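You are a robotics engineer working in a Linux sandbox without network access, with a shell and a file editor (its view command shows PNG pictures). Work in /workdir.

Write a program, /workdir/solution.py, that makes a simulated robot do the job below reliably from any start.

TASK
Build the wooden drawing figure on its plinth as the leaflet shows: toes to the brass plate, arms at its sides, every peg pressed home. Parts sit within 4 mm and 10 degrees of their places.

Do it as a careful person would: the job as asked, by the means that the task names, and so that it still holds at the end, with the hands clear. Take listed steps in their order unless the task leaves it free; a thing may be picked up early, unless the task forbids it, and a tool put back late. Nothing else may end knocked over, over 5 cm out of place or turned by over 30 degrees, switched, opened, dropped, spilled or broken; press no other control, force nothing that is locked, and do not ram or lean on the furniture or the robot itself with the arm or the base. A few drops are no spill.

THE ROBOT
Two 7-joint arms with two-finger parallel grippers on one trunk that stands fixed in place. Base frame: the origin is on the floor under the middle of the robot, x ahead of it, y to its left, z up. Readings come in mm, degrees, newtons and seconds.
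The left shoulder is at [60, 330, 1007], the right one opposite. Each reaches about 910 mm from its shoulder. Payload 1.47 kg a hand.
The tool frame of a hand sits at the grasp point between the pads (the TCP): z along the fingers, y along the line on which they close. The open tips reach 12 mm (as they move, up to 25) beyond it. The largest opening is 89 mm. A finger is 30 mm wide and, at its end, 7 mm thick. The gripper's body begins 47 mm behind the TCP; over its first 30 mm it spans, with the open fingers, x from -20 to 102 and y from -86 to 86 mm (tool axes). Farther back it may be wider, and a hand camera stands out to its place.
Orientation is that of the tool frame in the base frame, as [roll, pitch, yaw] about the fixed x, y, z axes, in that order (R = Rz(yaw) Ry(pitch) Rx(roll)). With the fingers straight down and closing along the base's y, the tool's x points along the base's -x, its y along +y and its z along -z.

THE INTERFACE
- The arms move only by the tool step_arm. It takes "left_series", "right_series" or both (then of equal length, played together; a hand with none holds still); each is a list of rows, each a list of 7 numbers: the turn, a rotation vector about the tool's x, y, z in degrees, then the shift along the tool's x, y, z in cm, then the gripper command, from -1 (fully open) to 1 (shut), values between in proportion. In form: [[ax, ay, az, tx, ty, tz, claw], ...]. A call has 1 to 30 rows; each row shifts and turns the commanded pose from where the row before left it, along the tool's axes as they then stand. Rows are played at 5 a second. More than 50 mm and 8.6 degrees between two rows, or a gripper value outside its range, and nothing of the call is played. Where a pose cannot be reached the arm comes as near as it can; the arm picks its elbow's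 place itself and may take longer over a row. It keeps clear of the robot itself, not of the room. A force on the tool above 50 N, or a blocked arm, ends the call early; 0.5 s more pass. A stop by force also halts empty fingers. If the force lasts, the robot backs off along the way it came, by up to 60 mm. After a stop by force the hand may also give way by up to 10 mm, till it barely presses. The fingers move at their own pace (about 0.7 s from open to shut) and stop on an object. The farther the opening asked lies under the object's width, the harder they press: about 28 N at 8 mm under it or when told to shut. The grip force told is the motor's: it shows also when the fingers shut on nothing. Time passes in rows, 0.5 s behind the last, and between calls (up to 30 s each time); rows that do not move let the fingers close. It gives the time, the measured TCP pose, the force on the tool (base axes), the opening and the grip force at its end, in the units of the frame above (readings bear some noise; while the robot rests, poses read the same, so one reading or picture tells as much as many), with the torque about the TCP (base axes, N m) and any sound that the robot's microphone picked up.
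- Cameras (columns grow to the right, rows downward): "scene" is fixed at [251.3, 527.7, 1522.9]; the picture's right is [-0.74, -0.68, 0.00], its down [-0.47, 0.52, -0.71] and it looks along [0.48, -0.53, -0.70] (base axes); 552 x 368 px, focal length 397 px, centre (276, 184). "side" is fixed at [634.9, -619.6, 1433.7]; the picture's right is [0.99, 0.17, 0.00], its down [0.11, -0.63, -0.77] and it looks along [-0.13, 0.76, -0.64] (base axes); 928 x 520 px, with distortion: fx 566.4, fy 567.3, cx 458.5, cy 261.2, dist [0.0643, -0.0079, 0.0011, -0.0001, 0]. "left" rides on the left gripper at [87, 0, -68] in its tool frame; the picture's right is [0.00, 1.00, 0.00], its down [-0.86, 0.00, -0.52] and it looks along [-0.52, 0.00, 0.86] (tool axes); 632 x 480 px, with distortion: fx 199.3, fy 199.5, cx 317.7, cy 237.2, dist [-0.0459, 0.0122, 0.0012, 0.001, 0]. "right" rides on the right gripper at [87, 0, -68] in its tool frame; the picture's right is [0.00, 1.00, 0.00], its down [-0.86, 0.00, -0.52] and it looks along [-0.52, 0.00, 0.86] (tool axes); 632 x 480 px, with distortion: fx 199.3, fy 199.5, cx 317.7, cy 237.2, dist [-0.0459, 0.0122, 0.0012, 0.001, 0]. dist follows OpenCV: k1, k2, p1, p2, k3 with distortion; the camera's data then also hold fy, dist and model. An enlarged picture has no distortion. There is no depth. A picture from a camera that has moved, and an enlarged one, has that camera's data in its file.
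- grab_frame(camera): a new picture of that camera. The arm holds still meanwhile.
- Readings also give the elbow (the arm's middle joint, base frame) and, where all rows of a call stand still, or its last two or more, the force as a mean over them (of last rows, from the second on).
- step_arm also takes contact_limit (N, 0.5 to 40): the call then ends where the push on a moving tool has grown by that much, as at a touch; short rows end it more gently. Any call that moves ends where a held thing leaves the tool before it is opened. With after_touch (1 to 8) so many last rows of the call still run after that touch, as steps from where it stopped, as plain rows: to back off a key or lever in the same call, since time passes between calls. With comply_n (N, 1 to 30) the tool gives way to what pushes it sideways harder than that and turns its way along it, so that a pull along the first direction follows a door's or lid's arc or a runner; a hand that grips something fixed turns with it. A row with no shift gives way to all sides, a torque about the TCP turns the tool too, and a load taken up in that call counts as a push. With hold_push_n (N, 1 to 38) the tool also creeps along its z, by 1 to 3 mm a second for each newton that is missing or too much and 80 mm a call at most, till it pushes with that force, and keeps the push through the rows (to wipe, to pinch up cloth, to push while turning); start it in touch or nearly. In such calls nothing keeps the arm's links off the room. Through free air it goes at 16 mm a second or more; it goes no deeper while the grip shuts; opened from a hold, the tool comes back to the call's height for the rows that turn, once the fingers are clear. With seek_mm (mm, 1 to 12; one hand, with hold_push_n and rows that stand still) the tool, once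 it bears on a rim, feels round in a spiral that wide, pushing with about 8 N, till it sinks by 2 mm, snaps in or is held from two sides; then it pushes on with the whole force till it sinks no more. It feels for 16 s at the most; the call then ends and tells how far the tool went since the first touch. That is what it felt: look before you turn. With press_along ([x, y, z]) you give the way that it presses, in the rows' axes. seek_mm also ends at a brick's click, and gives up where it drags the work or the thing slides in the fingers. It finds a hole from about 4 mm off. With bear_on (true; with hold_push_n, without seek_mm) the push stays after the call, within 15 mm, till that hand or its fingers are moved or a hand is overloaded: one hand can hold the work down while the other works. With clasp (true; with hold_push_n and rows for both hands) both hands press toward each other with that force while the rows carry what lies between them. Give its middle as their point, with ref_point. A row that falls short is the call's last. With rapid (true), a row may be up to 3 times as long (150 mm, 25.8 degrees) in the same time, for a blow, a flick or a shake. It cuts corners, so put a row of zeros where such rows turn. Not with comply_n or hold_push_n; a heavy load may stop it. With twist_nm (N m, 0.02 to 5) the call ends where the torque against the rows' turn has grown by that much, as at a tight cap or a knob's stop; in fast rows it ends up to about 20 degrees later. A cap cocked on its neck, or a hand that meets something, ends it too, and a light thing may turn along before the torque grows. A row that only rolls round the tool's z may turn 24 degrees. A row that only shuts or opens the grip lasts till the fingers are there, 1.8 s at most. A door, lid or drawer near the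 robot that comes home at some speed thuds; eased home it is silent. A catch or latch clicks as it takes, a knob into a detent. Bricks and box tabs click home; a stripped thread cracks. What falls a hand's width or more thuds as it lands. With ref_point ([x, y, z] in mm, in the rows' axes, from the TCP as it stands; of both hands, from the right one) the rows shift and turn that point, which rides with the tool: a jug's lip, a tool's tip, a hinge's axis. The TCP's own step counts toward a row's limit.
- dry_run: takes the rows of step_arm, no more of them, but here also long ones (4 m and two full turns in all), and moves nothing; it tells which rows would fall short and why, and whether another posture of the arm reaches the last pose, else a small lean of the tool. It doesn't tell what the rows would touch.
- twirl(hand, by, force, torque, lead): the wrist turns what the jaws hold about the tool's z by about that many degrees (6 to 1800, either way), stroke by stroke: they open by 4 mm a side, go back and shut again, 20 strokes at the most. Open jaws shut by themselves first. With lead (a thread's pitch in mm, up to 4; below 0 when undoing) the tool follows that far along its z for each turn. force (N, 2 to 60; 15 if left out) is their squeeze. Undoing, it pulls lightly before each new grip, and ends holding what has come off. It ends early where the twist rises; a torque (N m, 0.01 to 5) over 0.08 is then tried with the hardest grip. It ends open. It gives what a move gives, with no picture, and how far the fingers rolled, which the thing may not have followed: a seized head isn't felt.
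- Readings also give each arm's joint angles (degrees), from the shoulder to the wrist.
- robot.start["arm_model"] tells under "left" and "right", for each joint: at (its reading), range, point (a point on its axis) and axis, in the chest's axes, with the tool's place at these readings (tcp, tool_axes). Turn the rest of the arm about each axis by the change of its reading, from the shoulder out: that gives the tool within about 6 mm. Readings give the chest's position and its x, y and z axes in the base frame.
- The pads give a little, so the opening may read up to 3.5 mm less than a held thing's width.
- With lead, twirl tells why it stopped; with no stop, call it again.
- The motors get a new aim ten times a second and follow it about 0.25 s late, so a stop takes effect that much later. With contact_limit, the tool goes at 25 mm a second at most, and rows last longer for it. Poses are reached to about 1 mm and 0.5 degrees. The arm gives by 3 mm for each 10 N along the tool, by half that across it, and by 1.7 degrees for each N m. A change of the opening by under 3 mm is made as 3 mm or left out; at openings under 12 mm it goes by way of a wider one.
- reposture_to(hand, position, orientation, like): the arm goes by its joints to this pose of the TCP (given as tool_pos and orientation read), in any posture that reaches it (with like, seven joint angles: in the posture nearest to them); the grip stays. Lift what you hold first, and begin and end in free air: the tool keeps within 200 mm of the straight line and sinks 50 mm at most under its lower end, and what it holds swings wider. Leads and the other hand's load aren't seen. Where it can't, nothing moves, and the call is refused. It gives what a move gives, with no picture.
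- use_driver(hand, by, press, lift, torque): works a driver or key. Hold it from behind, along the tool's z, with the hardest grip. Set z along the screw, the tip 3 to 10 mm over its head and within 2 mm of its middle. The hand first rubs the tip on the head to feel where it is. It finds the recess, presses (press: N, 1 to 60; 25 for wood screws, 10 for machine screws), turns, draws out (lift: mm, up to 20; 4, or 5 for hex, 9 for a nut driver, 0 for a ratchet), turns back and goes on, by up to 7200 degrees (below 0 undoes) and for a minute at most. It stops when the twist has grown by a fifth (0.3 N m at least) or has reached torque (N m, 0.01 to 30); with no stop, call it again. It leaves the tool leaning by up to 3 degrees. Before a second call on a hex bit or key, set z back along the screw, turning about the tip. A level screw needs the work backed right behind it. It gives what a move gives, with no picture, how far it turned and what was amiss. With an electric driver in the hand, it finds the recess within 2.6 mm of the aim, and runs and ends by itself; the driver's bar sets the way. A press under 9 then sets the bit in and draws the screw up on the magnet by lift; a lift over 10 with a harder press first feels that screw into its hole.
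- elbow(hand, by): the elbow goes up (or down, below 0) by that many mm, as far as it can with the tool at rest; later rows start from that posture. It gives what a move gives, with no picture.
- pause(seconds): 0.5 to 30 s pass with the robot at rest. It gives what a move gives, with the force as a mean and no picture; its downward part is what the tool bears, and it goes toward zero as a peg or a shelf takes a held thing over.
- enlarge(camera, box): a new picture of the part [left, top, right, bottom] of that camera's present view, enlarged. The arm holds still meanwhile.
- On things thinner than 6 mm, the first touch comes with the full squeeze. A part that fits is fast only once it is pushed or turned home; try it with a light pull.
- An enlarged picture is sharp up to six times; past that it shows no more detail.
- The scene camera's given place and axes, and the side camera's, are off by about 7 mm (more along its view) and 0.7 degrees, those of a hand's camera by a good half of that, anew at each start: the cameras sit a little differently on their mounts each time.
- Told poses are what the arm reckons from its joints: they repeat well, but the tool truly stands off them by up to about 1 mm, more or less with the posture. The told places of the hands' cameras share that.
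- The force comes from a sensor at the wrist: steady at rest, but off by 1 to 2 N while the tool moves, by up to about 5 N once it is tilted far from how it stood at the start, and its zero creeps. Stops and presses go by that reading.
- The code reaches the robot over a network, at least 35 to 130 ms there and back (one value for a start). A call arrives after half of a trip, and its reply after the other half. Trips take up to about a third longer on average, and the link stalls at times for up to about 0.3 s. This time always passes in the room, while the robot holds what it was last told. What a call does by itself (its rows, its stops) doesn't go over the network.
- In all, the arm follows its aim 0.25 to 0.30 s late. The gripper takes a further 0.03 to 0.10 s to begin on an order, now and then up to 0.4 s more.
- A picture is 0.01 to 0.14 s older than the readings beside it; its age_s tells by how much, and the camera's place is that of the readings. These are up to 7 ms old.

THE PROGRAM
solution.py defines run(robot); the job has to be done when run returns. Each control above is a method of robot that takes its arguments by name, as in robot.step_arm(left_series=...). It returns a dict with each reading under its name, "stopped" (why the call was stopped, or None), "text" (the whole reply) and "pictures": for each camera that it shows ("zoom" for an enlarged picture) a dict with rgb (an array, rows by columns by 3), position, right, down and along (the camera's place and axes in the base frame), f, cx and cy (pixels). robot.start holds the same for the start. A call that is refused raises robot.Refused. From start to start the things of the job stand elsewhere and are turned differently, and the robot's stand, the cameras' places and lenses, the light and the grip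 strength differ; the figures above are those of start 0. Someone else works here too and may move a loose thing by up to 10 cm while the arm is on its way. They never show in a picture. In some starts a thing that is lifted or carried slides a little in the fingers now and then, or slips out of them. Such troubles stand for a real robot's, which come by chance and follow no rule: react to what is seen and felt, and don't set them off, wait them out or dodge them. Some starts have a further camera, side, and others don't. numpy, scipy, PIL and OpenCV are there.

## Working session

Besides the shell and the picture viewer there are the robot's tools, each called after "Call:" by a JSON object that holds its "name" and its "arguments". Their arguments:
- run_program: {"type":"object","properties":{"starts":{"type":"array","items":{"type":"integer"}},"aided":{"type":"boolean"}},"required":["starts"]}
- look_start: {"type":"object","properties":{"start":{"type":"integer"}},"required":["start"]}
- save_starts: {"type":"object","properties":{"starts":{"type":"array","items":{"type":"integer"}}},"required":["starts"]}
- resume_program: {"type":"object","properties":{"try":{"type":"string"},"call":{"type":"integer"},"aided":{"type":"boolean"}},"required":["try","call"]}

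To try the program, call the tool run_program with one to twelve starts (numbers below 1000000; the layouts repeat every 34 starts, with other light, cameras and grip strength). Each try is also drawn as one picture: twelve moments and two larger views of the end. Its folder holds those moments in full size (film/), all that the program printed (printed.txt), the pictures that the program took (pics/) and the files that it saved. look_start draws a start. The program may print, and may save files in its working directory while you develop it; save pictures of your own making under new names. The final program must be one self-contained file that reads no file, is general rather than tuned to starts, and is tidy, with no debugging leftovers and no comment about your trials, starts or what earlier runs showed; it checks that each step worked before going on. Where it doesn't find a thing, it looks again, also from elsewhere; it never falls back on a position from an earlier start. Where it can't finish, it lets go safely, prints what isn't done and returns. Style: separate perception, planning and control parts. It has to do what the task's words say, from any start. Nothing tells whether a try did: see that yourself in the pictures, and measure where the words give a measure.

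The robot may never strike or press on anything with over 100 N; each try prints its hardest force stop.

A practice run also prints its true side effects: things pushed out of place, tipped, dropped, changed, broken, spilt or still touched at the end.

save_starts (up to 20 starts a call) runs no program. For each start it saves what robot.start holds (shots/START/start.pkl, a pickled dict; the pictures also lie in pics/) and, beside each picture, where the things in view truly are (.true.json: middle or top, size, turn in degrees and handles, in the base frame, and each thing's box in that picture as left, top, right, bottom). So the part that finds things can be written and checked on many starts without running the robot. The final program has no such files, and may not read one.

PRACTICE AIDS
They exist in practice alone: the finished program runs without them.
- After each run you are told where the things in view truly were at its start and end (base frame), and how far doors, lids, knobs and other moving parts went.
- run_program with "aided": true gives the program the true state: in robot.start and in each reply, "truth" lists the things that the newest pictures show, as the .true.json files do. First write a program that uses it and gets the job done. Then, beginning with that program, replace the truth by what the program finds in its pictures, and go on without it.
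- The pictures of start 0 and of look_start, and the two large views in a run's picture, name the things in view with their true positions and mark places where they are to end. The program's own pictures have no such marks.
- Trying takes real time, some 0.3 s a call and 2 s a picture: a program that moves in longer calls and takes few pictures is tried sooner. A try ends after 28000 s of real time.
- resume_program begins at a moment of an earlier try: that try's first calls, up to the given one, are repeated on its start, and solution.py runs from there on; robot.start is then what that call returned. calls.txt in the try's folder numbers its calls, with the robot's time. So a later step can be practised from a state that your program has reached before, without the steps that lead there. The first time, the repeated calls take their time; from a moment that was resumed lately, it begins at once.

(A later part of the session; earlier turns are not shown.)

```bash
cd /workdir && ls && wc -l src/*.py && cat dev/mk.sh && cat src/*.py > /tmp/v8.py && python -m pyflakes /tmp/v8.py; awk 'length>120' /tmp/v8.py | wc -l; diff <(cat dev/src_v7/*.py) /tmp/v8.py | head -400
```

```text
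__pycache__
dev
final
pics
runs
shots
solution.py
src
start0
   101 src/00_head.py
   133 src/10_shapes.py
   105 src/20_kit.py
   174 src/30_robot.py
   104 src/40_view.py
   187 src/42_fit.py
   237 src/44_search.py
   313 src/46_scene.py
   190 src/60_space.py
   508 src/70_grips.py
   181 src/80_hand.py
   138 src/85_rig.py
   484 src/90_job.py
  2855 total
#!/bin/bash
cd /workdir; cat src/*.py dev/dbg.py $1 > solution.py; python3 -c "import ast;ast.parse(open('solution.py').read())" && python3 -m pyflakes solution.py 2>/dev/null | head
54
15c15
< from dataclasses import dataclass, field
---
> from dataclasses import dataclass, field, replace
1418a1419
>     STRIP = (90, 170)  # how far behind the boards' front the table's middle lies
1512a1514,1541
>     def _exposure(self, path, front):
>         """A cost for carrying a part along some postures: for the length of the way, its height and the table's edges."""
>         joints = np.concatenate([np.linspace(a, b, 6) for a, b in zip(path, path[1:])])
>         places = self.linkage.links(joints)[6]
>         depth = places[:, 0] - front
>         danger = (places[:, 2] - TABLE) / 100 + np.abs(depth - np.clip(depth, *self.STRIP)) / 40
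>         way = np.linalg.norm(np.diff(places, axis=0), axis=1) + np.abs(np.diff(joints, axis=0)).max(1)
>         return way @ (danger[1:] + danger[:-1])
> 
>     def sheltered(self, start, route, front):
>         """A route drawn taut and in over the table, so that a part that slips neither falls far nor goes over the edge."""
>         path = [start]
>         for posture in route:
>             path += list(np.linspace(path[-1], posture, int(np.abs(posture - path[-1]).max() / 18) + 2)[1:])
>         for _, n in itertools.product(range(5), range(1, len(path) - 1)):
>             before, tool, after = (self.linkage.tool(posture) for posture in path[n - 1:n + 2])
>             taut = (before + after)[:3, 3] / 2 - tool[:3, 3]
>             inward = (front + np.clip(tool[0, 3] - front, *self.STRIP) - tool[0, 3]) * X
>             for shift in (taut + inward / 2, taut, inward / 4):
>                 target = shifted(tool, shift)
>                 node = self.linkage.follow(path[n], shifted(target, self.rise_needed(shifted(target, -10 * Z)) * Z))
>                 if (node is not None and self.linkage.slack(node) >= 10 and self._room(node).min() >= 0
>                         and self._exposure([path[n - 1], node, path[n + 1]], front) < self._exposure(path[n - 1:n + 2], front)
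>                         and self.passable(path[n - 1], node) and self.passable(node, path[n + 1])):
>                     path[n] = node
>                     break
>         return path[1:]
> 
1537a1567
>     aside: np.ndarray = None  # the shift with which the part has to be drawn out before it is lifted
1582a1613,1616
> def proper_grips(part):
>     return grips_of(part.shape)
> 
> 
1586c1620
<     for azimuth, tilt in itertools.product(range(0, 360, 6), (0, 20, -20)):
---
>     for azimuth, tilt in itertools.product(range(0, 360, 6), (0, 20, -20, 40, -40, 60, -60)):
1593c1627
<                                   skew / 12 + (offset / 11) ** 2 + DEPTHS.get(depth, 3.5))
---
>                                   skew / 12 + (offset / 11) ** 2 + DEPTHS.get(depth, 3.5) + max(abs(tilt) - 20, 0) / 15)
1634c1668
<         self.shape, self.frame = shape, frame
---
>         self.shape, self.frame, self.others = shape, frame, others
1676a1711,1735
>     def exits(self):
>         """For each direction, the shortest free shift that draws the part from under what overhangs it; None if nothing does."""
>         skin = place(self.frame, self.shape.skin[::3])
>         if self.bare.headroom(skin + PLINTH_TOP * Z, 0).min() > -3:
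>             return None
> 
>         def depths(shift):
>             return np.array([hull.depth(place(inverse(thing.pose), skin + shift)).max()
>                              for thing in self.others for hull in thing.shape.hulls])
> 
>         touching, found = np.maximum(depths(0 * Z), 0) + 0.3, []
>         for azimuth in range(0, 360, 10):
>             shifts = (length * bearing(azimuth) + 3 * Z for length in range(4, 81, 4))
>             shift = next((shift for shift in shifts if self.bare.headroom(skin + shift + PLINTH_TOP * Z, 4).min() > 0), None)
>             if shift is not None and all((depths(share * shift) < touching).all() for share in np.linspace(0.1, 1, 7)):
>                 found.append(shift)
>         return sorted(found, key=np.linalg.norm)
> 
>     def drawing_out(self, stance, exits):
>         """A stance with the first of some exits along which the hand has room too; without one, it costs much more."""
>         points = place(stance.tool, Gripper.at(stance.grip.width).points)
>         aside = next((shift for shift in exits
>                       if all(self.bare.headroom(points + share * shift, 1).min() > 0 for share in (1, 0.7, 0.4))), None)
>         return replace(stance, aside=aside, cost=stance.cost + (8 if aside is None else np.linalg.norm(aside) / 40))
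> 
1699,1700c1758,1763
<     found = [(stance.cost + stance.grip.cost + 2.5 * sum(stance.grip.resembles(grip) for grip in failures), part, stance)
<              for part, site in sites.items() for stance in site.stances(families_of(part), Site.TAKING, **options).values()]
---
>     found = []
>     for part, site in sites.items():
>         exits = site.exits() if part.base is None else None
>         for stance in site.stances(families_of(part), Site.TAKING, **options).values():
>             stance = stance if exits is None else site.drawing_out(stance, exits)
>             found.append((stance.cost + stance.grip.cost + 2.5 * sum(map(stance.grip.resembles, failures)), part, stance))
1721,1722c1784,1786
<     return next(((cost, part, stance) for cost, part, stance in takings(sites, rough_grips, failures, exact=True)
<                  if sites[part].workable(stance)), (np.inf, None, None))
---
>     options = (option for families_of in (rough_grips, proper_grips)
>                for option in takings(sites, families_of, failures, exact=families_of is rough_grips))
>     return next(((cost, part, stance) for cost, part, stance in options if sites[part].workable(stance)), (np.inf, None, None))
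1864c1928
<         proper = takings(sites, lambda part: grips_of(part.shape), failures)
---
>         proper = takings(sites, proper_grips, failures)
2024a2089
>     STRIDE = 40  # the most that a part is carried in one call
2144c2209
<         The stages are short, so that the robot has no cause to choose another way."""
---
>         The stages are short, so that the robot has no cause to choose another way; with a part, so that it goes gently."""
2146c2211,2212
<         count = int(np.abs((joints - start) / self.STAGE).max()) + 1
---
>         strides = 0 if self.shape is None else apart(self.tool, self.linkage.tool(joints))[0] / self.STRIDE
>         count = int(max(np.abs((joints - start) / self.STAGE).max(), strides)) + 1
2183a2250
>         self.front = None  # the x from which on there is surely table
2231c2298,2301
<             route = self.space(side).route(hand.joints, joints, self.random)
---
>             space = self.space(side)
>             route = space.route(hand.joints, joints, self.random)
>             if route is not None and hand.shape is not None:
>                 route = space.sheltered(hand.joints, route, self.front)
2384c2454
<         self.rig.relief = Relief([*self.scene.things(), *self.suspects, *extra])
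---
>         self.rig.relief, self.rig.front = Relief([*self.scene.things(), *self.suspects, *extra]), self.scene.front()
2465a2536,2545
>     def _still_there(self, side, part):
>         """Whether a camera shows a part about where it was seen before. If so, its pose is brought up to date."""
>         expected, view = part.pose, self.rig.picture(side, part.middle, 2 * part.shape.radius + 35)
>         score = recheck(part, [view], self.scene.things())
>         distance, angle = unlike(part.shape, part.pose, expected)
>         if score > self.SEEN and distance < 5 and angle < 10:
>             return True
>         part.pose = expected
>         return False
> 
2467c2547,2549
<         """Brings the open hand over a part and looks at it. Gives the tool pose for taking it; None if it is not there."""
---
>         """Brings the open hand over a part and looks at it; from elsewhere too, as that view may be barred.
> 
>         Gives the tool pose for taking the part; None if it is not there."""
2473,2477c2555,2560
<         score = recheck(part, [rig.picture(hand.side, part.middle, 2 * part.shape.radius + 35)], self.scene.things())
<         distance, angle = unlike(part.shape, part.pose, expected)
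<         if score > self.SEEN and distance < 5 and angle < 10:
<             return corrected(stance.tool, part.pose @ inverse(expected))
<         return None
---
>         if not self._still_there(hand.side, part):
>             probes, covers = place(part.pose, part.shape.skin[::40]), self.scene.things([part])
>             if not (rig.observe(hand.side, probes, covers, (40, 55, 70), [hand.eye]) and self._still_there(hand.side, part)):
>                 return None
>             rig.come_over(hand.side, stance.tool, 40)
>         return corrected(stance.tool, part.pose @ inverse(expected))
2503a2587,2588
>         if stance.aside is not None and hand.glide(shifted(hand.aim, stance.aside), 3, contact_limit=6):
>             raise Setback("it did not come out freely")
python3.13: No module named pyflakes
```

```bash
cd /workdir && awk '{ if (length>125) c125++; if (length>130) c130++; if (length>132) c132++ } END {print c125, c130, c132}' /tmp/v8.py; awk '{ if (length>125) c125++; if (length>130) c130++; if (length>132) c132++ } END {print c125, c130, c132}' final/v7.py; grep -n '#' /tmp/v8.py | head -80; sed -n 1,30p /tmp/v8.py; cat dev/dbg.py
```

```text
11  
8  
25:DOWN = np.diag([1.0, -1, -1])  # the tool with its fingers down and its camera away from the robot
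104:# ======================================================================================================================
105:# MODELS
106:# ======================================================================================================================
108:PEG = 8.0  # the length of the pegs
164:        self.ends = ends  # whether its bottom and its top show as edges
203:        self.symmetry = symmetry  # the number of like positions about its z; 0 for a round thing
210:        self.swings = symmetry > 0 and len(self.pegs) < 2  # whether it can stand askew in its place
237:# The parts have their origin where the peg leaves the wood, and z upward as they stand in the figure.
276:SHOULDER = (20, 0)  # where an arm's ball and limb lie, beside its peg
284:# The plinth, the boards and the leaflet have their origin on the table. The brass plate lies toward -y.
310:# Where the parts come, on the two boards.
321:    seat: np.ndarray  # the part's pose on the plinth
322:    bearers: tuple  # the places that it is pressed into
325:# In the order of the leaflet.
343:EYE = np.array([87.0, 0.0, -68.0])  # a hand camera's place in the tool frame
344:EYE_AXES = np.array([[0, 1, 0], [-0.8556, 0, -0.5176], [-0.5176, 0, 0.8556]])  # its right, down and along
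421:    SOFTNESS = np.array([0.7, 0.9, 1.25, 1.15, 1.0, 1.4, 1.4]) * 1e-6  # of the joints, in radians for each N mm
422:    RADII = np.array([75, 80, 70, 65, 75, 65, 55, 55, 68, 52, 48, 58, 52, 30, 42, 42, 24])  # of the balls that wrap it
516:# ======================================================================================================================
517:# PERCEPTION
518:# ======================================================================================================================
524:    base: object = None  # the thing that it is seated in
525:    seat: np.ndarray = None  # its pose there
544:        self.correction = np.eye(4)  # for the error of the arm in this posture
684:        share = min(1, self.spacing / 3, 30 / len(self))  # neighbouring samples have much the same errors
713:    play: tuple  # three lengths and three angles
715:    axes: np.ndarray = field(default_factory=lambda: np.eye(3))  # those of the play, in the expected frame
883:        slabs = {PLINTH: 2, LEG_BOARD: 1, TRUNK_BOARD: 1}  # so many hulls are a dark ground, on which parts show well
1044:NUDGES = 4 * np.array([0 * X, X, -X, Y, -Y])  # shifts from which a fit is begun anew
1159:        self.figure = {"plinth": plinth}  # the places of the figure that are filled
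1161:        self.held = []  # the kinds of the parts that are in the hands
1207:    GREY, BROWN, PAPER = (-0.25, -0.49, -0.1), (-0.5, -0.02, -0.18), (0.2, -0.33, -0.09)  # tones, against the table's
1208:    ON_BOARD, LIKELY, FOUND, SURE = 0.3, 0.33, 0.42, 0.66  # agreements
1295:        least = self.ON_BOARD if where[2, 3] == BOARD_TOP else self.FOUND  # a plain board has few edges to mistake
1357:# ======================================================================================================================
1358:# PLANNING
1359:# ======================================================================================================================
1361:# What may stand on the table before it has been seen.
1373:        self.heights[970 - self.CORNER[0]:] = 1010  # the furniture behind the table
1415:    BERTH = 22  # kept around the hand on its way through the air
1416:    GAP = 35  # kept to the other arm
1417:    FOLD = 163  # the most that the elbow is bent
1419:    STRIP = (90, 170)  # how far behind the boards' front the table's middle lies
1550:    tool: np.ndarray  # the tool's pose in the part's frame
1553:    pinch: tuple = None  # the point of the part that is between the pads
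1564:    frame: np.ndarray  # the part's pose
1565:    opening: float  # with which the fingers come and go
1567:    aside: np.ndarray = None  # the shift with which the part has to be drawn out before it is lifted
1574:# Where the parts can be pinched: the middle between the pads, the line of closing, the width, a cost.
1588:OFFSETS = {0: 0, 5: 0.25, -5: 0.25, 10: 1.2, -10: 1.2}  # of a pinch from the middle of the pads, with costs
1589:DEPTHS = {4: 2.2, 5.5: 1.1, 7.5: 0.4, 11: 0, 16: 0}  # of a pinch behind the fingertips, with costs
1664:    TAKING, LEAVING = {16: 0, 7: 0.8}, {5: 0}  # by how much the fingers may be opened beyond the part, with costs
1665:    MARGINS = {3.5: 0, 1.5: 1}  # kept beside the hand, with costs
1793:    frame: np.ndarray  # the part's pose
1794:    grip: Grip  # the taker's
1795:    joints: dict  # for each side, its posture there
1798:    GAP = 12  # by how much the fingers are opened beyond the part
1799:    RUN_UP = 110  # the straight way along their fingers on which the hands come and go
1831:    HANDOVER, RELAY, CLEARING = 4.0, 1.5, 11.0  # the costs of a change of hands, of a second one, and of laying aside
2055:# ======================================================================================================================
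2056:# CONTROL
2057:# ======================================================================================================================
2088:    STAGE = np.array([20, 18, 22, 20, 28, 20, 35])  # the most that each joint turns in one call
2089:    STRIDE = 40  # the most that a part is carried in one call
2095:        self.shape = None  # of the part in the fingers
2096:        self.hold = None  # how it is held
2239:    # For the left camera, and mirrored for the right one: the eye, what it looks at, and which way is up.
2250:        self.front = None  # the x from which on there is surely table
2377:    TRIES = 12  # for each step
2378:    SEARCHES = 5  # for a part that is not found
2379:    SEEN = 0.4  # the agreement from which a part counts as being where it is expected
2380:    ASKEW = 6.0  # the angle from which a part is turned straight
2381:    SEARCH = [0 * Z, 0 * Z] + [1.8 * bearing(angle) for angle in (0, 180, 60, 240, 120, 300)]  # aims around a hole
2386:        self.scene = self.overview = None  # what is known, and the latest survey
2387:        self.pressed = {"plinth"}  # the places whose pegs are home
2388:        self.doubts = []  # parts that may have moved a little
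2389:        self.suspects = []  # parts that may stand where none was seen
2390:        self.lost = True  # whether the whole table has to be looked over
2448:            return self.lay_down(hand, [self.rig.random.choice((-45, 0, 45))])  # so that it comes to rest in another way
"""Builds the wooden drawing figure on its plinth.

The file has four parts:
  models      shapes of the kit, of the grippers and of the arms
  perception  finds and measures things by matching their outlines in the hand cameras' pictures
  planning    chooses grips, arm postures, viewpoints and free paths
  control     moves the arms, presses the pegs home and runs the job step by step

Lengths are in mm, angles in degrees, forces in N. A pose is a 4 x 4 matrix in the base frame.
"""
import bisect
import copy
import functools
import itertools
from dataclasses import dataclass, field, replace

import cv2
import numpy as np
from scipy.spatial import ConvexHull
from scipy.spatial.transform import Rotation

X, Y, Z = np.eye(3)
SIDES = ("left", "right")
TABLE = 740.0
DOWN = np.diag([1.0, -1, -1])  # the tool with its fingers down and its camera away from the robot


def unit(v):
    return v / (np.linalg.norm(v, axis=-1, keepdims=True) + 1e-12)



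# ---------------- debugging (not part of the final program)
import pickle,time,traceback,os
np.set_printoptions(precision=1,suppress=True,linewidth=200)
_LOG=open('log.txt','w');_T0=time.time();_J=[None];_N=[0];_VIEWS=[];_LASTV=[None]
def L(*a):
    _LOG.write('%4.0f '%(_J[0].rig.link.readings.get('time',0) if _J[0] else 0)+' '.join(('%.2f'%x if isinstance(x,float) else str(x)) for x in a)+'\n');_LOG.flush()
_print=print
_NP=[0]
class _Abort(Exception): pass
def print(*a):
    L('>>',*a);_NP[0]+=1
    if _NP[0]==11: raise _Abort('too many setbacks')
    if _NP[0]<7 or 'built' in a[0] or 'Not done' in a[0]: _print(*a)
def _overlay(v,things,others,tag):
    im=v.rgb.copy()
    for t in things:
        try: tr=Trace(t,v,list(things)+list(others),250)
        except Exception: continue
        if len(tr)==0: continue
        for p,q in zip(v.project(place(t.pose,tr.points)),tr.matches(.6)): cv2.circle(im,(int(p[0]*16),int(p[1]*16)),14,(0,255,0) if q>.5 else (255,0,80),-1,cv2.LINE_AA,4)
    cv2.putText(im,'%d %s'%(v.n,tag),(5,25),0,.8,(0,255,255),2);os.makedirs('ov',exist_ok=True);cv2.imwrite('ov/%03d.jpg'%v.n,im[...,::-1])
_vi=View.__init__
def _vinit(s,picture,mount,grippers):
    _vi(s,picture,mount,grippers);s.rgb=picture['rgb'];s.n=_N[0];_N[0]+=1;_LASTV[0]=s
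    d=dict(picture);d['rgb']=cv2.imencode('.jpg',d['rgb'],[1,97])[1];J=_J[0]
    d.update(n=s.n,cam=[k for k,m in J.rig.mounts.items() if m is mount][0],tools={k:h.tool for k,h in J.hands.items()},openings={k:h.opening for k,h in J.hands.items()},truth=J.rig.link.readings.get('truth'));_VIEWS.append(d)
View.__init__=_vinit
def _dump(sc): return None if sc is None else dict(things=[(t.shape.name,t.pose.copy(),t.base is not None) for t in sc.things()],figure=list(sc.figure))
_EV=[]
def _wrap(owner,name,after=None,before=None):
    f=getattr(owner,name) if not isinstance(owner,dict) else owner[name]
    def g(*a,**k):
        pre=before(*a,**k) if before else None;t=time.process_time();r=f(*a,**k)
        if after:
            try: after(r,pre,time.process_time()-t,*a,**k)
            except Exception: L('dbg',traceback.format_exc())
        return r
    if isinstance(owner,dict): owner[name]=g
    else: setattr(owner,name,g)
G=globals()
def _d(a,b):
    return (b[:3,3]-a[:3,3]).round(1),np.degrees(to_rotvec(b[:3,:3]@a[:3,:3].T)).round(1)
_wrap(G,'recheck',lambda r,p,t,part,views,o:(L('recheck',part.shape.name,r,*_d(p,part.pose),'v',views[0].n),len(views)<3 and _overlay(views[0],[part],o,'recheck %.2f'%r)),lambda part,*a:part.pose.copy())
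def _a_held(r,p,t,part,tool,views,o,lm=()):
    r=r or 0.;L('held',part.shape.name,r,*_d(inverse(tool)@p,inverse(tool)@part.pose),'v',[v.n for v in views],'cpu %.0f'%t);_EV.append(('held',part.shape.name,p,part.pose.copy(),tool,[v.n for v in views],_dump(_J[0].scene)))
    for v in views: _overlay(v,[part],o,'held %.2f'%r)
_wrap(G,'fit_held',_a_held,lambda part,*a:part.pose.copy())
def _a_fig(r,p,t,sc,views,carried=()):
    top=list(sc.figure.values())[-2:];o=sc.things()+list(carried)
    L('figure',_d(p,top[-1].pose)[0],*['%.2f'%agreement(x,views,o,.6) for x in top+list(carried)],'dev',_d(sc.plinth.pose@top[-1].seat if top[-1].seat is not None else p,top[-1].pose)[0],'v',[v.n for v in views],'eyes',[(round(float(np.degrees(np.arctan2(d[1],d[0])))),round(90-float(angle_between(d,Z)))) for d in [v.eye-place(top[-1].pose,top[-1].shape.height*Z) for v in views]])
    for v in views: _overlay(v,list(sc.figure.values())+list(carried),sc.things(list(sc.figure.values())),'figure')
_wrap(G,'fit_figure',_a_fig,lambda sc,*a:list(sc.figure.values())[-1].pose.copy())
def _a_pick(r,p,t,P,parts,f):
    part,s,mv=r
    if part is None: return L('plan NONE')
    L('PLAN',part.shape.name,'lean %.0f'%lean(part.pose),part.middle.round(),s.side,'MOVE' if mv else 'direct' if (s.side,s.grip) in P.placings else 'HANDOVER','cost',float(s.cost+s.grip.cost),'w',float(s.grip.width),'open',float(s.opening),'tilt %.0f'%angle_between(s.tool[:3,2],-Z),'cpu %.0f'%t,'' if s.aside is None else 'ASIDE %s'%s.aside)
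_wrap(Planner,'pick',_a_pick,lambda P,*a:_EV.append(('plan',P.shape.name,_dump(P.scene))))
_wrap(Planner,'placing',lambda r,p,t,P,side,g:g is _J[0].hands[side].hold and L('placing',r and (r.side,round(float(r.cost),1),r.tool[:3,2].round(1))))
def _a_match(r,p,t,shape,centre,views,known,*a,**k):
    if len(views)<4 and r[1] is not None:
        L('  match',shape.name,r[0],centre.round(),r[1].middle.round(),'lean %.0f'%lean(r[1].pose),[v.n for v in views])
        if r[0]>getattr(views[0],'best',0):
            views[0].best=r[0]
            for v in views: _overlay(v,[r[1]],known,'%s %.2f'%(shape.name,r[0]))
_wrap(G,'match_near',_a_match)
_wrap(Job,'survey',lambda r,p,t,J:(L('surveyed cpu %.0f missing'%t,[s.name for s in J.scene.missing()],'plinth',J.scene.plinth.pose[:2,3],'%.1f'%heading(J.scene.plinth.pose),'leaflet',J.scene.leaflet.pose[:2,3].round(),'%.0f'%heading(J.scene.leaflet.pose)),_EV.append(('survey',p,_N[0],_dump(J.scene)))),lambda J:_N[0])
_wrap(Hand,'creep',lambda r,p,t,h,T,*a:L('creep',h.side,(h.tool-T)[:3,3],'F',h.force-p,'STOP' if r else ''),lambda h,*a:h.force)
_wrap(Hand,'grip',lambda r,p,t,h,o:o==0 and L('shut',h.side,h.opening))
_wrap(Job,'hand_over',lambda r,p,t,*a:L('handed',r.side),lambda J,g,m:L('HANDOVER',m.frame[:3,3].round(),'w',float(m.grip.width),'gap',float(Handover.gaps(g.hold,Handover.extents(m.grip,-1)[None])[0])))
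_wrap(Job,'lay_down',None,lambda J,h,*a:L('LAY',*a))
def _a_check(r,p,t,J,step):
    part=J.scene.figure[step.name];L('check',step.name,'dz %.1f yaw %.1f'%(r,J.scene.askew(step,part)),'v',_N[0]-1,'%.2f'%agreement(part,[_LASTV[0]],J.scene.things(),.6),'cam',_LASTV[0].correction[:3,3]);_overlay(_LASTV[0],list(J.scene.figure.values()),J.scene.things(),'check')
_wrap(Job,'check',_a_check)
def _a_seat(r,p,t,part,views,o,lm):
    L('seated',part.shape.name,r,*_d(p,part.pose),'v',[v.n for v in views])
    for v in views: _overlay(v,[part]+lm,o,'seated %.2f'%r)
_wrap(G,'fit_seated',_a_seat,lambda part,*a:part.pose.copy())
_SEAT=[None]
_wrap(Job,'_hover',lambda r,*a:_SEAT.__setitem__(0,r[:3,3]))
def _state(J,step):
    name='state_%04d.pkl'%J.rig.link.readings['time'];pickle.dump(dict(scene=_dump(J.scene),pressed=J.pressed,mounts={k:m.correction for k,m in J.rig.mounts.items()},lenses=J.rig.lenses),open(name,'wb'));L('STATE',name,'%.1f'%J.rig.link.readings['time'],step.name)
_wrap(Job,'advance',lambda r,p,t,J,step:step.name in J.pressed and L('DONE',step.name),_state)
_hp=Hand.press
def _press(h,at,unloaded,limit,deepest):
    g=h.glide;tr=[];z0=h.tool[:3,3]
    def gl(*a,**k):
        n=h.link.snaps;r=g(*a,**k);f=h.force-unloaded;tr.append('%.1f:%.0f%s%s'%(h.tool[2,3]-deepest,f[2],'(%.0f,%.0f)'%(f[0],f[1]) if np.hypot(*f[:2])>1.5 and limit<15 else '','*'*(h.link.snaps-n)));tr_l.append(np.hypot(*f[:2]));return r
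    tr_l=[];h.glide=gl
    try: r=_hp(h,at,unloaded,limit,deepest)
    finally: del h.glide
    L('press','%.0f'%r,*tr,'lat %.1f'%max(tr_l),'off',(h.tool[:3,3]-(_SEAT[0] if limit<30 else z0))[:2]);return r
Hand.press=_press
_lc=Link.call;_REP=[]
def _call(s,name,**k):
    H=_J[0].hands;rec=name=='reposture_to' and [s.readings['time'],k['hand'],H[k['hand']].joints,np.array(k['like']),H[other(k['hand'])].joints,H[k['hand']].shape is not None,None]
    if rec: _REP.append(rec)
    try: r=_lc(s,name,**k)
    except Exception as e:
        H=_J[0].hands;L('   REFUSED',name,e,k.get('hand'),np.array(k.get('like',0)),H['left'].joints,H['right'].joints,'gap %.0f'%gaps(LINKAGES['left'].balls(H['left'].joints),Linkage.RADII,LINKAGES['right'].balls(H['right'].joints),Linkage.RADII).min());raise
    if rec:
        rec[-1]=q=H[k['hand']].joints;K=LINKAGES[k['hand']]
        if np.linalg.norm(K.balls(q)-K.balls(rec[3]),axis=1).max()>30: L('   POSTURE OFF',k['hand'],q-rec[3],'from',rec[2],'like',rec[3],'gap %.0f'%gaps(K.balls(np.linspace(rec[2],rec[3],9)),Linkage.RADII,LINKAGES[other(k['hand'])].balls(rec[4]),Linkage.RADII).min())
    x=[l for l in r['text'].splitlines() if l.startswith('heard')]
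    if x or (r.get('stopped') and 'contact_limit' not in k): L('   !',name,*x,r.get('stopped') or '')
    return r
Link.call=_call
def run(robot):
    S=G.get('RESUME') and pickle.load(open('/workdir/runs/'+RESUME,'rb'))
    if S: robot.start['pictures']=S['lenses']
    if G.get('PRESSED'):
        import json
        robot.start['pictures']={k:json.load(open('/workdir/runs/%s/pics/000_%s.json'%(FROM,k))) for k in SIDES}
    J=_J[0]=Job(robot)
    if G.get('PRESSED'): J.pressed|={x.name for x in STEPS[:PRESSED]}
    if S:
        BY={s.name:s for s in [x.shape for x in STEPS]+[*BASES,LEAFLET]};sd=S['scene'];T=[Thing(BY[n],p.copy()) for n,p,_ in sd['things']];k=len(sd['figure']);sc=Scene(T[0],T[k:k+2],T[-1])
        for name,t in zip(sd['figure'][1:],T[1:k]): t.base=T[0];t.seat=[s for s in STEPS if s.name==name][0].seat;sc.figure[name]=t
        sc.loose=T[k+2:-1]
        for t,(_,_,seated) in zip(sc.loose,sd['things'][k+2:-1]):
            if seated: t.base=min(sc.boards,key=lambda b:np.linalg.norm(b.middle-t.middle));t.seat=inverse(t.base.pose)@t.pose
        J.scene,J.pressed,J.lost,J.surveys=sc,set(S['pressed']),False,1
        for s in SIDES: J.rig.mounts[s].correction=S['mounts'][s]
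    try: J.run()
    except _Abort: _print('ABORT')
    except Exception: L(traceback.format_exc());_print(traceback.format_exc()[-700:])
    finally:
        pickle.dump(dict(views=_VIEWS,events=_EV,rep=_REP,mounts={k:m.correction for k,m in J.rig.mounts.items()}),open('dump.pkl','wb'));L('real %.0f cpu %.0f'%(time.time()-_T0,time.process_time()))
```

```bash
cd /workdir && cat src/90_job.py
```

```text
class Job:
    """Builds the figure step by step, checking each move, and tries anew after a setback."""

    TRIES = 12  # for each step
    SEARCHES = 5  # for a part that is not found
    SEEN = 0.4  # the agreement from which a part counts as being where it is expected
    ASKEW = 6.0  # the angle from which a part is turned straight
    SEARCH = [0 * Z, 0 * Z] + [1.8 * bearing(angle) for angle in (0, 180, 60, 240, 120, 300)]  # aims around a hole

    def __init__(self, robot):
        self.rig = Rig(robot)
        self.hands = self.rig.hands
        self.scene = self.overview = None  # what is known, and the latest survey
        self.pressed = {"plinth"}  # the places whose pegs are home
        self.doubts = []  # parts that may have moved a little
        self.suspects = []  # parts that may stand where none was seen
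        self.lost = True  # whether the whole table has to be looked over
        self.surveys = self.misses = 0
        self.failed_grips = []

    def run(self):
        for shape in dict.fromkeys(step.shape for step in STEPS):
            if not self.build([step for step in STEPS if step.shape is shape]):
                break
        self.finish()

    def build(self, steps):
        """Does the steps of one kind of part, and tells whether all of them are done."""
        self.failed_grips, self.misses = [], 0
        for _ in range(self.TRIES * len(steps)):
            try:
                self.update(steps)
                self.advance(max((step for step in steps if step.name not in self.pressed), key=self._urgency))
            except Setback as setback:
                print(f"{steps[0].shape.name}: {setback}")
                self.recover()
            if self.pressed.issuperset(step.name for step in steps):
                return True
            if self.misses == self.SEARCHES:
                break
        return False

    def _urgency(self, step):
        """Of two like steps, one that is begun comes first, then the one farther from the robot."""
        return step.name in self.scene.figure, self.scene.target(step)[0, 3]

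    def advance(self, step):
        if step.name not in self.scene.figure:
            hand = next((hand for hand in self.hands.values() if hand.shape is step.shape), None) or self.fetch(step)
            if hand is None:
                return
            self.insert(*self.ready_to_place(hand, step), step)
        self.check(step)
        if step.name in self.pressed:
            return
        if abs(self.scene.askew(step, self.scene.figure[step.name])) > self.ASKEW:
            self.straighten(step)
        else:
            self.press_from_above(step)

    def fetch(self, step):
        """Gives the hand that has picked up a part for a step; None where the part was only laid into the open."""
        if all(part.shape is not step.shape for part in self.scene.loose) and not self.search(step.shape):
            self.misses += 1
            raise Setback("it was not found")
        parts = [part for part in self.scene.loose if part.shape is step.shape]
        part, stance, only_move = Planner(self.scene, step).pick(parts, self.failed_grips)
        if part is None:
            self.lost = True
            raise Setback("there is no way to take it")
        hand = self.pick_up(part, stance, only_move)
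        if not only_move:
            return hand
        if in_the_open(self.rig.relief, part.middle):
            return self.lay_down(hand, [self.rig.random.choice((-45, 0, 45))])  # so that it comes to rest in another way
        return self.lay_down(hand)

    # ---- looking

    def _map(self, extra=()):
        self.rig.relief, self.rig.front = Relief([*self.scene.things(), *self.suspects, *extra]), self.scene.front()

    def update(self, steps):
        """Brings the scene up to date as far as is needed."""
        while self.doubts and not self.lost:
            part = self.doubts.pop()
            self.lost = not self.inspect(part, [part.shape])
        if not self.lost:
            at_hand = [part.shape for part in self.scene.loose] + [hand.shape for hand in self.hands.values()]
            self.lost = steps[0].shape not in at_hand and any(step.name not in self.scene.figure for step in steps)
        if self.lost:
            self.survey()
        self._map()

    def survey(self):
        """Looks over the whole table and then closely at each part that seems to lie about."""
        rig, before = self.rig, self.scene
        rig.relief = Relief(UNSEEN + (before.things() if before else []))
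        views, fingers = [], []
        for side in SIDES:
            views += rig.tour(side, min(25 * self.surveys, 60))
            if before is None:
                fingers.append(rig.fingers(side))
                fit_mount(*fingers[-1])
        self.surveys += 1
        survey = Survey(views)
        scene = survey.fixtures(fingers)
        if scene is None:
            raise Setback("the plinth or a board was not found")
        scene.held = [hand.shape for hand in self.hands.values()]
        unconfirmed = survey.known_parts(scene, before, self.pressed)
        survey.refine(scene, fingers)
        guesses = unconfirmed + self.doubts + survey.strays(scene, min(5 + 5 * self.surveys, 30))
        self.scene, self.overview, self.doubts, self.lost = scene, survey, [], False
        self._map()
        for guess in guesses:
            if scene.missing() and not covered(guess.middle, scene.things()):
                self.inspect(guess, scene.missing())
        self.suspects = scene.suspects()

    def search(self, shape):
        """Looks closely at the patches that stand out from the table, whatever they looked like from afar."""
        known = self.scene.things()
        points = self.overview.places(shape, self.overview.cues(known), known, 2 + 2 * self.surveys)
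        return any(self.inspect(Thing(shape, pose(None, point - shape.middle)), [shape]) for point in points[:16])

    def inspect(self, guess, shapes):
        """Looks from two sides at a place where a part may lie, and enters the part that is there in the scene."""
        rig, known, point, views = self.rig, self.scene.things(), guess.middle, []
        probes = point + 9 * np.array([X, -X, Y, -Y, Z])
        span = 50 + 2.2 * max(shape.radius for shape in shapes)
        for side in SIDES if point[1] > 0 else SIDES[::-1]:
            rig.park(other(side))
            while len(views) < 2 and rig.observe(side, probes, known, (40, 55, 70), [view.eye for view in views]):
                views.append(rig.picture(side, point, span))
            if len(views) == 2:
                break
        score, part = max((match_near(shape, point, views, known, True, [guess.pose] * (shape is guess.shape))
                           for shape in set(shapes)), key=lambda pair: pair[0])
        if score < 0.6 or any(overlap(part, thing) > 3 for thing in known):
            return False
        self.scene.loose.append(part)
        self._map()
        return True

    def measure_hold(self, hand, views):
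        """Finds how the part really sits in the fingers."""
        part = hand.part
        if hand.opening < 3:
            raise Setback("it slipped out of the fingers")
        score = fit_held(part, hand.tool, views, self.scene.things())
        if not (hand.holds(hand.hold.width) if score is None else score > self.SEEN):
            raise Setback("it does not show in the fingers")
        hand.hold.tool = inverse(part.pose) @ hand.tool

    def _own_view(self, hand):
        part = hand.part
        centre = part.middle if hand.shape is not ARM else place(part.pose, (12, 0, -20))
        return self.rig.picture(hand.side, centre, min(2 * hand.shape.radius, 80) + 35)

    # ---- handling

    def _still_there(self, side, part):
        """Whether a camera shows a part about where it was seen before. If so, its pose is brought up to date."""
        expected, view = part.pose, self.rig.picture(side, part.middle, 2 * part.shape.radius + 35)
        score = recheck(part, [view], self.scene.things())
        distance, angle = unlike(part.shape, part.pose, expected)
        if score > self.SEEN and distance < 5 and angle < 10:
            return True
        part.pose = expected
        return False

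    def _approach(self, part, stance):
        """Brings the open hand over a part and looks at it; from elsewhere too, as that view may be barred.

        Gives the tool pose for taking the part; None if it is not there."""
        rig, hand, expected = self.rig, self.hands[stance.side], part.pose
        rig.withdraw(hand.side)
        hand.grip(stance.opening)
        rig.come_over(hand.side, stance.tool, 40)
        hand.rest()
        if not self._still_there(hand.side, part):
            probes, covers = place(part.pose, part.shape.skin[::40]), self.scene.things([part])
            if not (rig.observe(hand.side, probes, covers, (40, 55, 70), [hand.eye]) and self._still_there(hand.side, part)):
                return None
            rig.come_over(hand.side, stance.tool, 40)
        return corrected(stance.tool, part.pose @ inverse(expected))

    @staticmethod
    def _close_on(hand, tool):
        hand.move(shifted(tool, (hand.aim[2, 3] - tool[2, 3]) * Z))
        if hand.creep(tool, 5):
            if hand.tool[2, 3] > tool[2, 3] + 2:
                raise Setback("the fingers met something on their way down")
            hand.glide(shifted(hand.aim, 1.5 * Z))
        hand.grip(0)

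    def pick_up(self, part, stance, rough):
        rig, hand = self.rig, self.hands[stance.side]
        self.failed_grips.append(stance.grip)  # till it has served
        tool = self._approach(part, stance)
        self.scene.loose.remove(part)
        self.doubts.append(part)
        if tool is None:
            self.failed_grips.pop()
            raise Setback("it is not where it was seen")
        self._close_on(hand, tool)
        if not (hand.holds(stance.grip.width) or rough and hand.opening > 0.5 * stance.grip.width):
            hand.grip(stance.opening)
            raise Setback("the fingers did not take it as planned")
        hand.shape, hand.hold = part.shape, Grip(stance.grip.tool, stance.grip.width)
        self.doubts.remove(part)
        self._map()
        if stance.aside is not None and hand.glide(shifted(hand.aim, stance.aside), 3, contact_limit=6):
            raise Setback("it did not come out freely")
        if hand.glide(shifted(hand.aim, (PEG + 4) * Z), 4, contact_limit=12):
            raise Setback("it did not come up freely")
        if part.shape is ARM:
            hand.move(shifted(tool, doorstep(ARM, part.pose)))
        rig.withdraw(hand.side)
        if hand.opening < 3:
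            raise Setback("it slipped out of the fingers")
        if rough:
            self.failed_grips.pop()
        return hand

    def lay_down(self, hand, tilts=range(-45, 46, 5)):
        """Lays the held part on a free spot of the table, where it is looked at anew."""
        tool = laying(self.scene, hand.side, hand.hold, hand.shape, hand.tool[:3, 3], tilts)
        if tool is None:
            raise Setback("there is no free spot for it")
        self.rig.come_over(hand.side, tool)
        if hand.creep(tool):
            hand.glide(shifted(hand.aim, 1.0 * Z))
        self.doubts.append(hand.part)
        self.let_go(hand, 10)
        self.rig.withdraw(hand.side)

    @staticmethod
    def let_go(hand, gap):
        hand.grip(max(hand.opening, hand.hold.width) + gap)
        hand.shape = hand.hold = None

    def ready_to_place(self, hand, step):
        """Passes the part to the other hand where that is needed. Gives the hand that is to place it, and its stance."""
        planner = Planner(self.scene, step)
        self.measure_hold(hand, [self._own_view(hand)])
        for _ in range(4):
            stance = planner.placing(hand.side, hand.hold)
            if stance is not None:
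                return hand, stance
            meeting = planner.handover(hand.side, hand.hold, False, 2.2) or planner.handover(hand.side, hand.hold, True, 1)
            if meeting is None:
                break
            hand = self.hand_over(hand, meeting)
        raise Setback("it can't be placed from this grip")

    def hand_over(self, giver, meeting):
        """Gives the hand that holds the part afterwards: still the giver, if the part has slid too far for the plan."""
        rig, taker, grip = self.rig, self.hands[other(giver.side)], meeting.grip

        def grasp(back):
            return giver.part.pose @ grip.tool @ pose(None, -back * Z)

        rig.withdraw(taker.side)
        taker.grip(grip.width + Handover.GAP)
        rig.travel(giver.side, meeting.joints[giver.side])
        rig.travel(taker.side, taker.linkage.follow(meeting.joints[taker.side], grasp(Handover.RUN_UP)), make_way=False)
        start = taker.aim
        try:
            for back in (55, 22):
                taker.move(grasp(back))
                span = min(2 * giver.shape.radius, 80) + 35
                self.measure_hold(giver, [rig.picture(taker.side, grasp(-15)[:3, 3], span), self._own_view(giver)])
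                if Handover.gaps(giver.hold, Handover.extents(grip, -1)[None])[0] < 0.5:
                    return giver
            if taker.creep(grasp(0)) and apart(taker.tool, grasp(0))[0] > 1.5:
                raise Setback("the hands met before the part was reached")
            taker.grip(0)
            if not taker.holds(grip.width):
                raise Setback("the second hand did not take it")
            taker.shape, taker.hold = giver.shape, Grip(grip.tool, grip.width)
            self.let_go(giver, Handover.GAP - 3)
            giver.move(giver.aim @ pose(None, -Handover.RUN_UP * Z))
        finally:
            if taker.shape is None:
                taker.grip(grip.width + Handover.GAP)
                taker.glide(start)
        self.measure_hold(taker, [self._own_view(taker)])
        return taker

    # ---- building

    def _seated_tool(self, hand, step):
        """The tool pose that puts the held part into its place."""
        held = hand.part.pose
        frames = likenesses(step.shape, self.scene.target(step), held)
        return min(frames, key=lambda frame: apart(frame, held)[1]) @ hand.hold.tool

    def _sight(self, hand, step, sides):
        """Measures the held part and its place in the same pictures. Tells whether the part showed well.

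        Beside the hand's own camera, the other one looks from where it is watching and from so many new sides."""
        rig, scene, part, watcher = self.rig, self.scene, hand.part, other(hand.side)
        hole, figure = scene.target(step)[:3, 3], list(scene.figure.values())
        probes = np.vstack([hole + 7 * np.array([X, -X, Y, -Y]) + Z, place(part.pose, np.outer((-7, -3, 2, 8), Z))])
        centre, span = (hole + part.pose[:3, 3]) / 2 + 5 * Z, 80 + 25 * (step.shape.radius > 25)
        views = [rig.picture(hand.side, centre, span)]
        if rig.sees(watcher, centre):
            views.append(rig.picture(watcher, centre, span))
        for _ in range(sides):
            if rig.observe(watcher, probes, scene.things(), (12, 25, 40), [view.eye for view in views]):
                views.append(rig.picture(watcher, centre, span))
        for view in views[1:]:
            align(view, figure, scene.things() + [part])
        seen = (fit_held(part, hand.tool, views, scene.things(), figure[-2:]) or 0) > self.SEEN
        fit_figure(scene, views, [part])
        if min(agreement(scene.figure[name], views, scene.things() + [part], 0.6) for name in step.bearers) < 0.3:
            self.lost = True
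            raise Setback("the figure is not where it was seen")
        if seen:
            hand.hold.tool = inverse(part.pose) @ hand.tool
        return seen

    def _hover(self, hand, step, sides):
        """Lines the held part up over its hole. Gives the tool pose at which the part is home."""
        for _ in range(4):
            seen, sides = self._sight(hand, step, sides), 1
            seated = self._seated_tool(hand, step)
            if seen and np.linalg.norm((seated - hand.tool)[:2, 3]) < 4 and apart(seated, hand.tool)[1] < 4:
                return seated
            if hand.creep(shifted(seated, (PEG + 12) * Z), 6):
                raise Setback("it met something over its place")
        raise Setback("it can't be lined up with its hole")

    def _lower(self, hand, step, seated):
        """Lowers the peg, feeling for the way, and presses on it. Tells whether the tool came down far enough.

        A foot may turn in the fingers and an arm held beside its peg may cant, so these are only set in lightly."""
        link, peg = self.rig.link, self.scene.target(step)[:3, 3]
        if hand.creep(shifted(seated, (PEG + 3.5) * Z), 6):
            return False
        hand.rest(2)
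        unloaded, snaps = hand.force, link.snaps
        if hand.creep(shifted(seated, 2.5 * Z), 4, 2) and link.snaps == snaps:
            hand.press(peg, unloaded, 6.5 if step.shape.swings else 12, seated[2, 3] + 4)
        if hand.opening < 3:
            raise Setback("it slipped out of the fingers")
        if hand.tool[2, 3] > seated[2, 3] + 5:
            return False
        over_peg = np.linalg.norm((place(hand.tool, 18 * Z) - peg)[:2]) < 14
        if link.snaps == snaps and (step.shape not in (FOOT, ARM) or step.shape is ARM and over_peg):
            hand.press(peg, unloaded, 22, seated[2, 3] - 2)
        return True

    def _enter(self, hand, step, seated):
        """Tries to set the peg into its hole, and tells whether it went in: by its snap, else by the look of it."""
        snaps, target = self.rig.link.snaps, self.scene.target(step)
        came_down = self._lower(hand, step, seated)
        if self.rig.link.snaps > snaps:
            self.pressed.add(step.name)
            return True
        if not came_down:
            return False
        hand.hold.tool = inverse(shifted(hand.part.pose, max((target - hand.part.pose)[2, 3], 0) * Z)) @ hand.tool
        return not self._sight(hand, step, 0) or (hand.part.pose - self.scene.target(step))[2, 3] < 4.5

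    def insert(self, hand, stance, step):
        """Sets the held part's peg into its hole, presses on it and lets go."""
        rig, scene = self.rig, self.scene
        hover = shifted(stance.tool, doorstep(step.shape, stance.frame))
        rig.come_over(hand.side, hover)
        if hand.creep(hover, 6, 5):
            self.lost = True
            raise Setback("it met something over the figure")
        for attempt, offset in enumerate(self.SEARCH):
            if attempt < 2 or attempt % 3 == 2:
                seated = self._hover(hand, step, 1 if rig.sees(other(hand.side), scene.target(step)[:3, 3]) else 2)
            if self._enter(hand, step, shifted(seated, offset)):
                break
            hand.move(shifted(hand.aim, 12 * Z))
        else:
            raise Setback("its peg did not find the hole")
        scene.figure[step.name] = scene.expected(step)
        self.let_go(hand, stance.opening - stance.grip.width)
        self._map()
        rig.withdraw(hand.side)

    def _view_seated(self, part):
        """Measures a part in its place against the rest of the figure, and gives its agreement."""
        rig, joint, things = self.rig, place(part.pose, 10 * Z), self.scene.things([part]) + [part]
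        for side in SIDES:
            if not any(rig.sees(camera, joint) for camera in SIDES):
                rig.observe(side, joint + 15 * np.array([X, -X, Y, -Y]), things, (12, 25, 40))
        views = [rig.picture(side, joint, 100) for side in SIDES if rig.sees(side, joint)]
        rest = [thing for thing in self.scene.figure.values() if thing is not part]
        for view in views:
            align(view, rest, things)
        return fit_seated(part, views, things, rest)

    def check(self, step):
        """Looks whether the part of a step stands in its place, and gives how high it stands over it."""
        part = self.scene.figure[step.name]
        if self._view_seated(part) < 0.3 and step.name not in self.pressed:
            del self.scene.figure[step.name]
            self.lost = True
            raise Setback("it does not stand in its place")
        return (part.pose - self.scene.target(step))[2, 3]

    def straighten(self, step):
        """Takes hold of a part that stands askew and is not yet pressed home, and turns it on its peg."""
        part = self.scene.figure[step.name]
        stance = twisting(self.scene, part)
        tool = None if stance is None else self._approach(part, stance)
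        if tool is None:
            raise Setback("it stands askew and can't be taken")
        hand, peg, angle = self.hands[stance.side], part.pose[:3, 3], self.scene.askew(step, part)
        self._close_on(hand, tool)
        hand.glide(swung(hand.aim, peg, angle), 2, contact_limit=8)
        hand.grip(stance.opening)
        part.pose = swung(part.pose, peg, angle)
        self._map()
        self.rig.withdraw(hand.side)

    def press_from_above(self, step):
        """Presses a part home with the shut fingertips. One that does not snap has to bear the full force and sit flush."""
        rig, scene, part = self.rig, self.scene, self.scene.figure[step.name]
        top, stance = top_of(step.shape), poking(scene, part)
        if stance is None:
            raise Setback("its top can't be reached")
        hand = self.hands[stance.side]
        rig.withdraw(hand.side)
        hand.grip(0)
        rig.come_over(hand.side, stance.tool)
        hand.rest()
        fit_figure(scene, [rig.picture(hand.side, place(part.pose, top - 15 * Z), 110)])
        tool = shifted(stance.tool, place(part.pose, top) - place(stance.frame, top))
        hand.move(shifted(tool, 8 * Z))
        hand.rest(2)
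        unloaded, snaps = hand.force, rig.link.snaps
        hand.creep(shifted(tool, -1 * Z), 4, 2)
        borne = hand.press(place(part.pose, top), unloaded, 30, tool[2, 3] - 6) > 27
        rig.withdraw(hand.side)
        if rig.link.snaps == snaps and (not borne or self.check(step) > 2.5):
            raise Setback("it did not go home")
        self.pressed.add(step.name)

    # ---- ending

    def recover(self, giving_up=False):
        """Gets the hands into free air and empty; a part is kept while it is not known where there is room for it."""
        for hand in self.hands.values():
            try:
                if hand.shape is not None and hand.opening < 3:
                    hand.shape = hand.hold = None
                    self.lost = True
                if self.scene is not None:
                    self._map(self.doubts)
                self.rig.withdraw(hand.side)
                if hand.shape is not None and (giving_up or not self.lost):
                    self.lay_down(hand)
            except Setback as setback:
                print(f"while recovering: {setback}")

    def finish(self):
        self.recover(giving_up=True)
        for side in SIDES:
            try:
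                self.rig.park(side)
            except Setback as setback:
                print(f"while parking: {setback}")
        faults = [f"{step.name}: {fault}" for step in STEPS for fault in filter(None, [self._fault(step)])]
        print(f"Not done. {'; '.join(faults)}." if faults else "The figure is built.")

    def _fault(self, step):
        if step.name not in self.pressed:
            return "not pressed into its place"
        return "stands askew" if abs(self.scene.askew(step, self.scene.figure[step.name])) > 10 else None


def run(robot):
    Job(robot).run()
```

```bash
cd /workdir && cat src/*.py > solution.py && cp solution.py final/v8.py && python3 -c "import ast;ast.parse(open('solution.py').read())" && grep -n "open(\|pickle\|truth" solution.py; ls runs | tail -3
```

```text
1940:        hemmed = [part for part in parts if part.base is None and not in_the_open(sites[part].bare, part.middle)]
1991:def in_the_open(relief, point, margin=55):
2011:                    + 1.5 * (not in_the_open(relief, (x, y), 70)), x, y)
2012:                   for x in xs for y in ys if in_the_open(relief, (x, y), 60))
2447:        if in_the_open(self.rig.relief, part.middle):
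091_start6018
092_start6018
093_start6018
```

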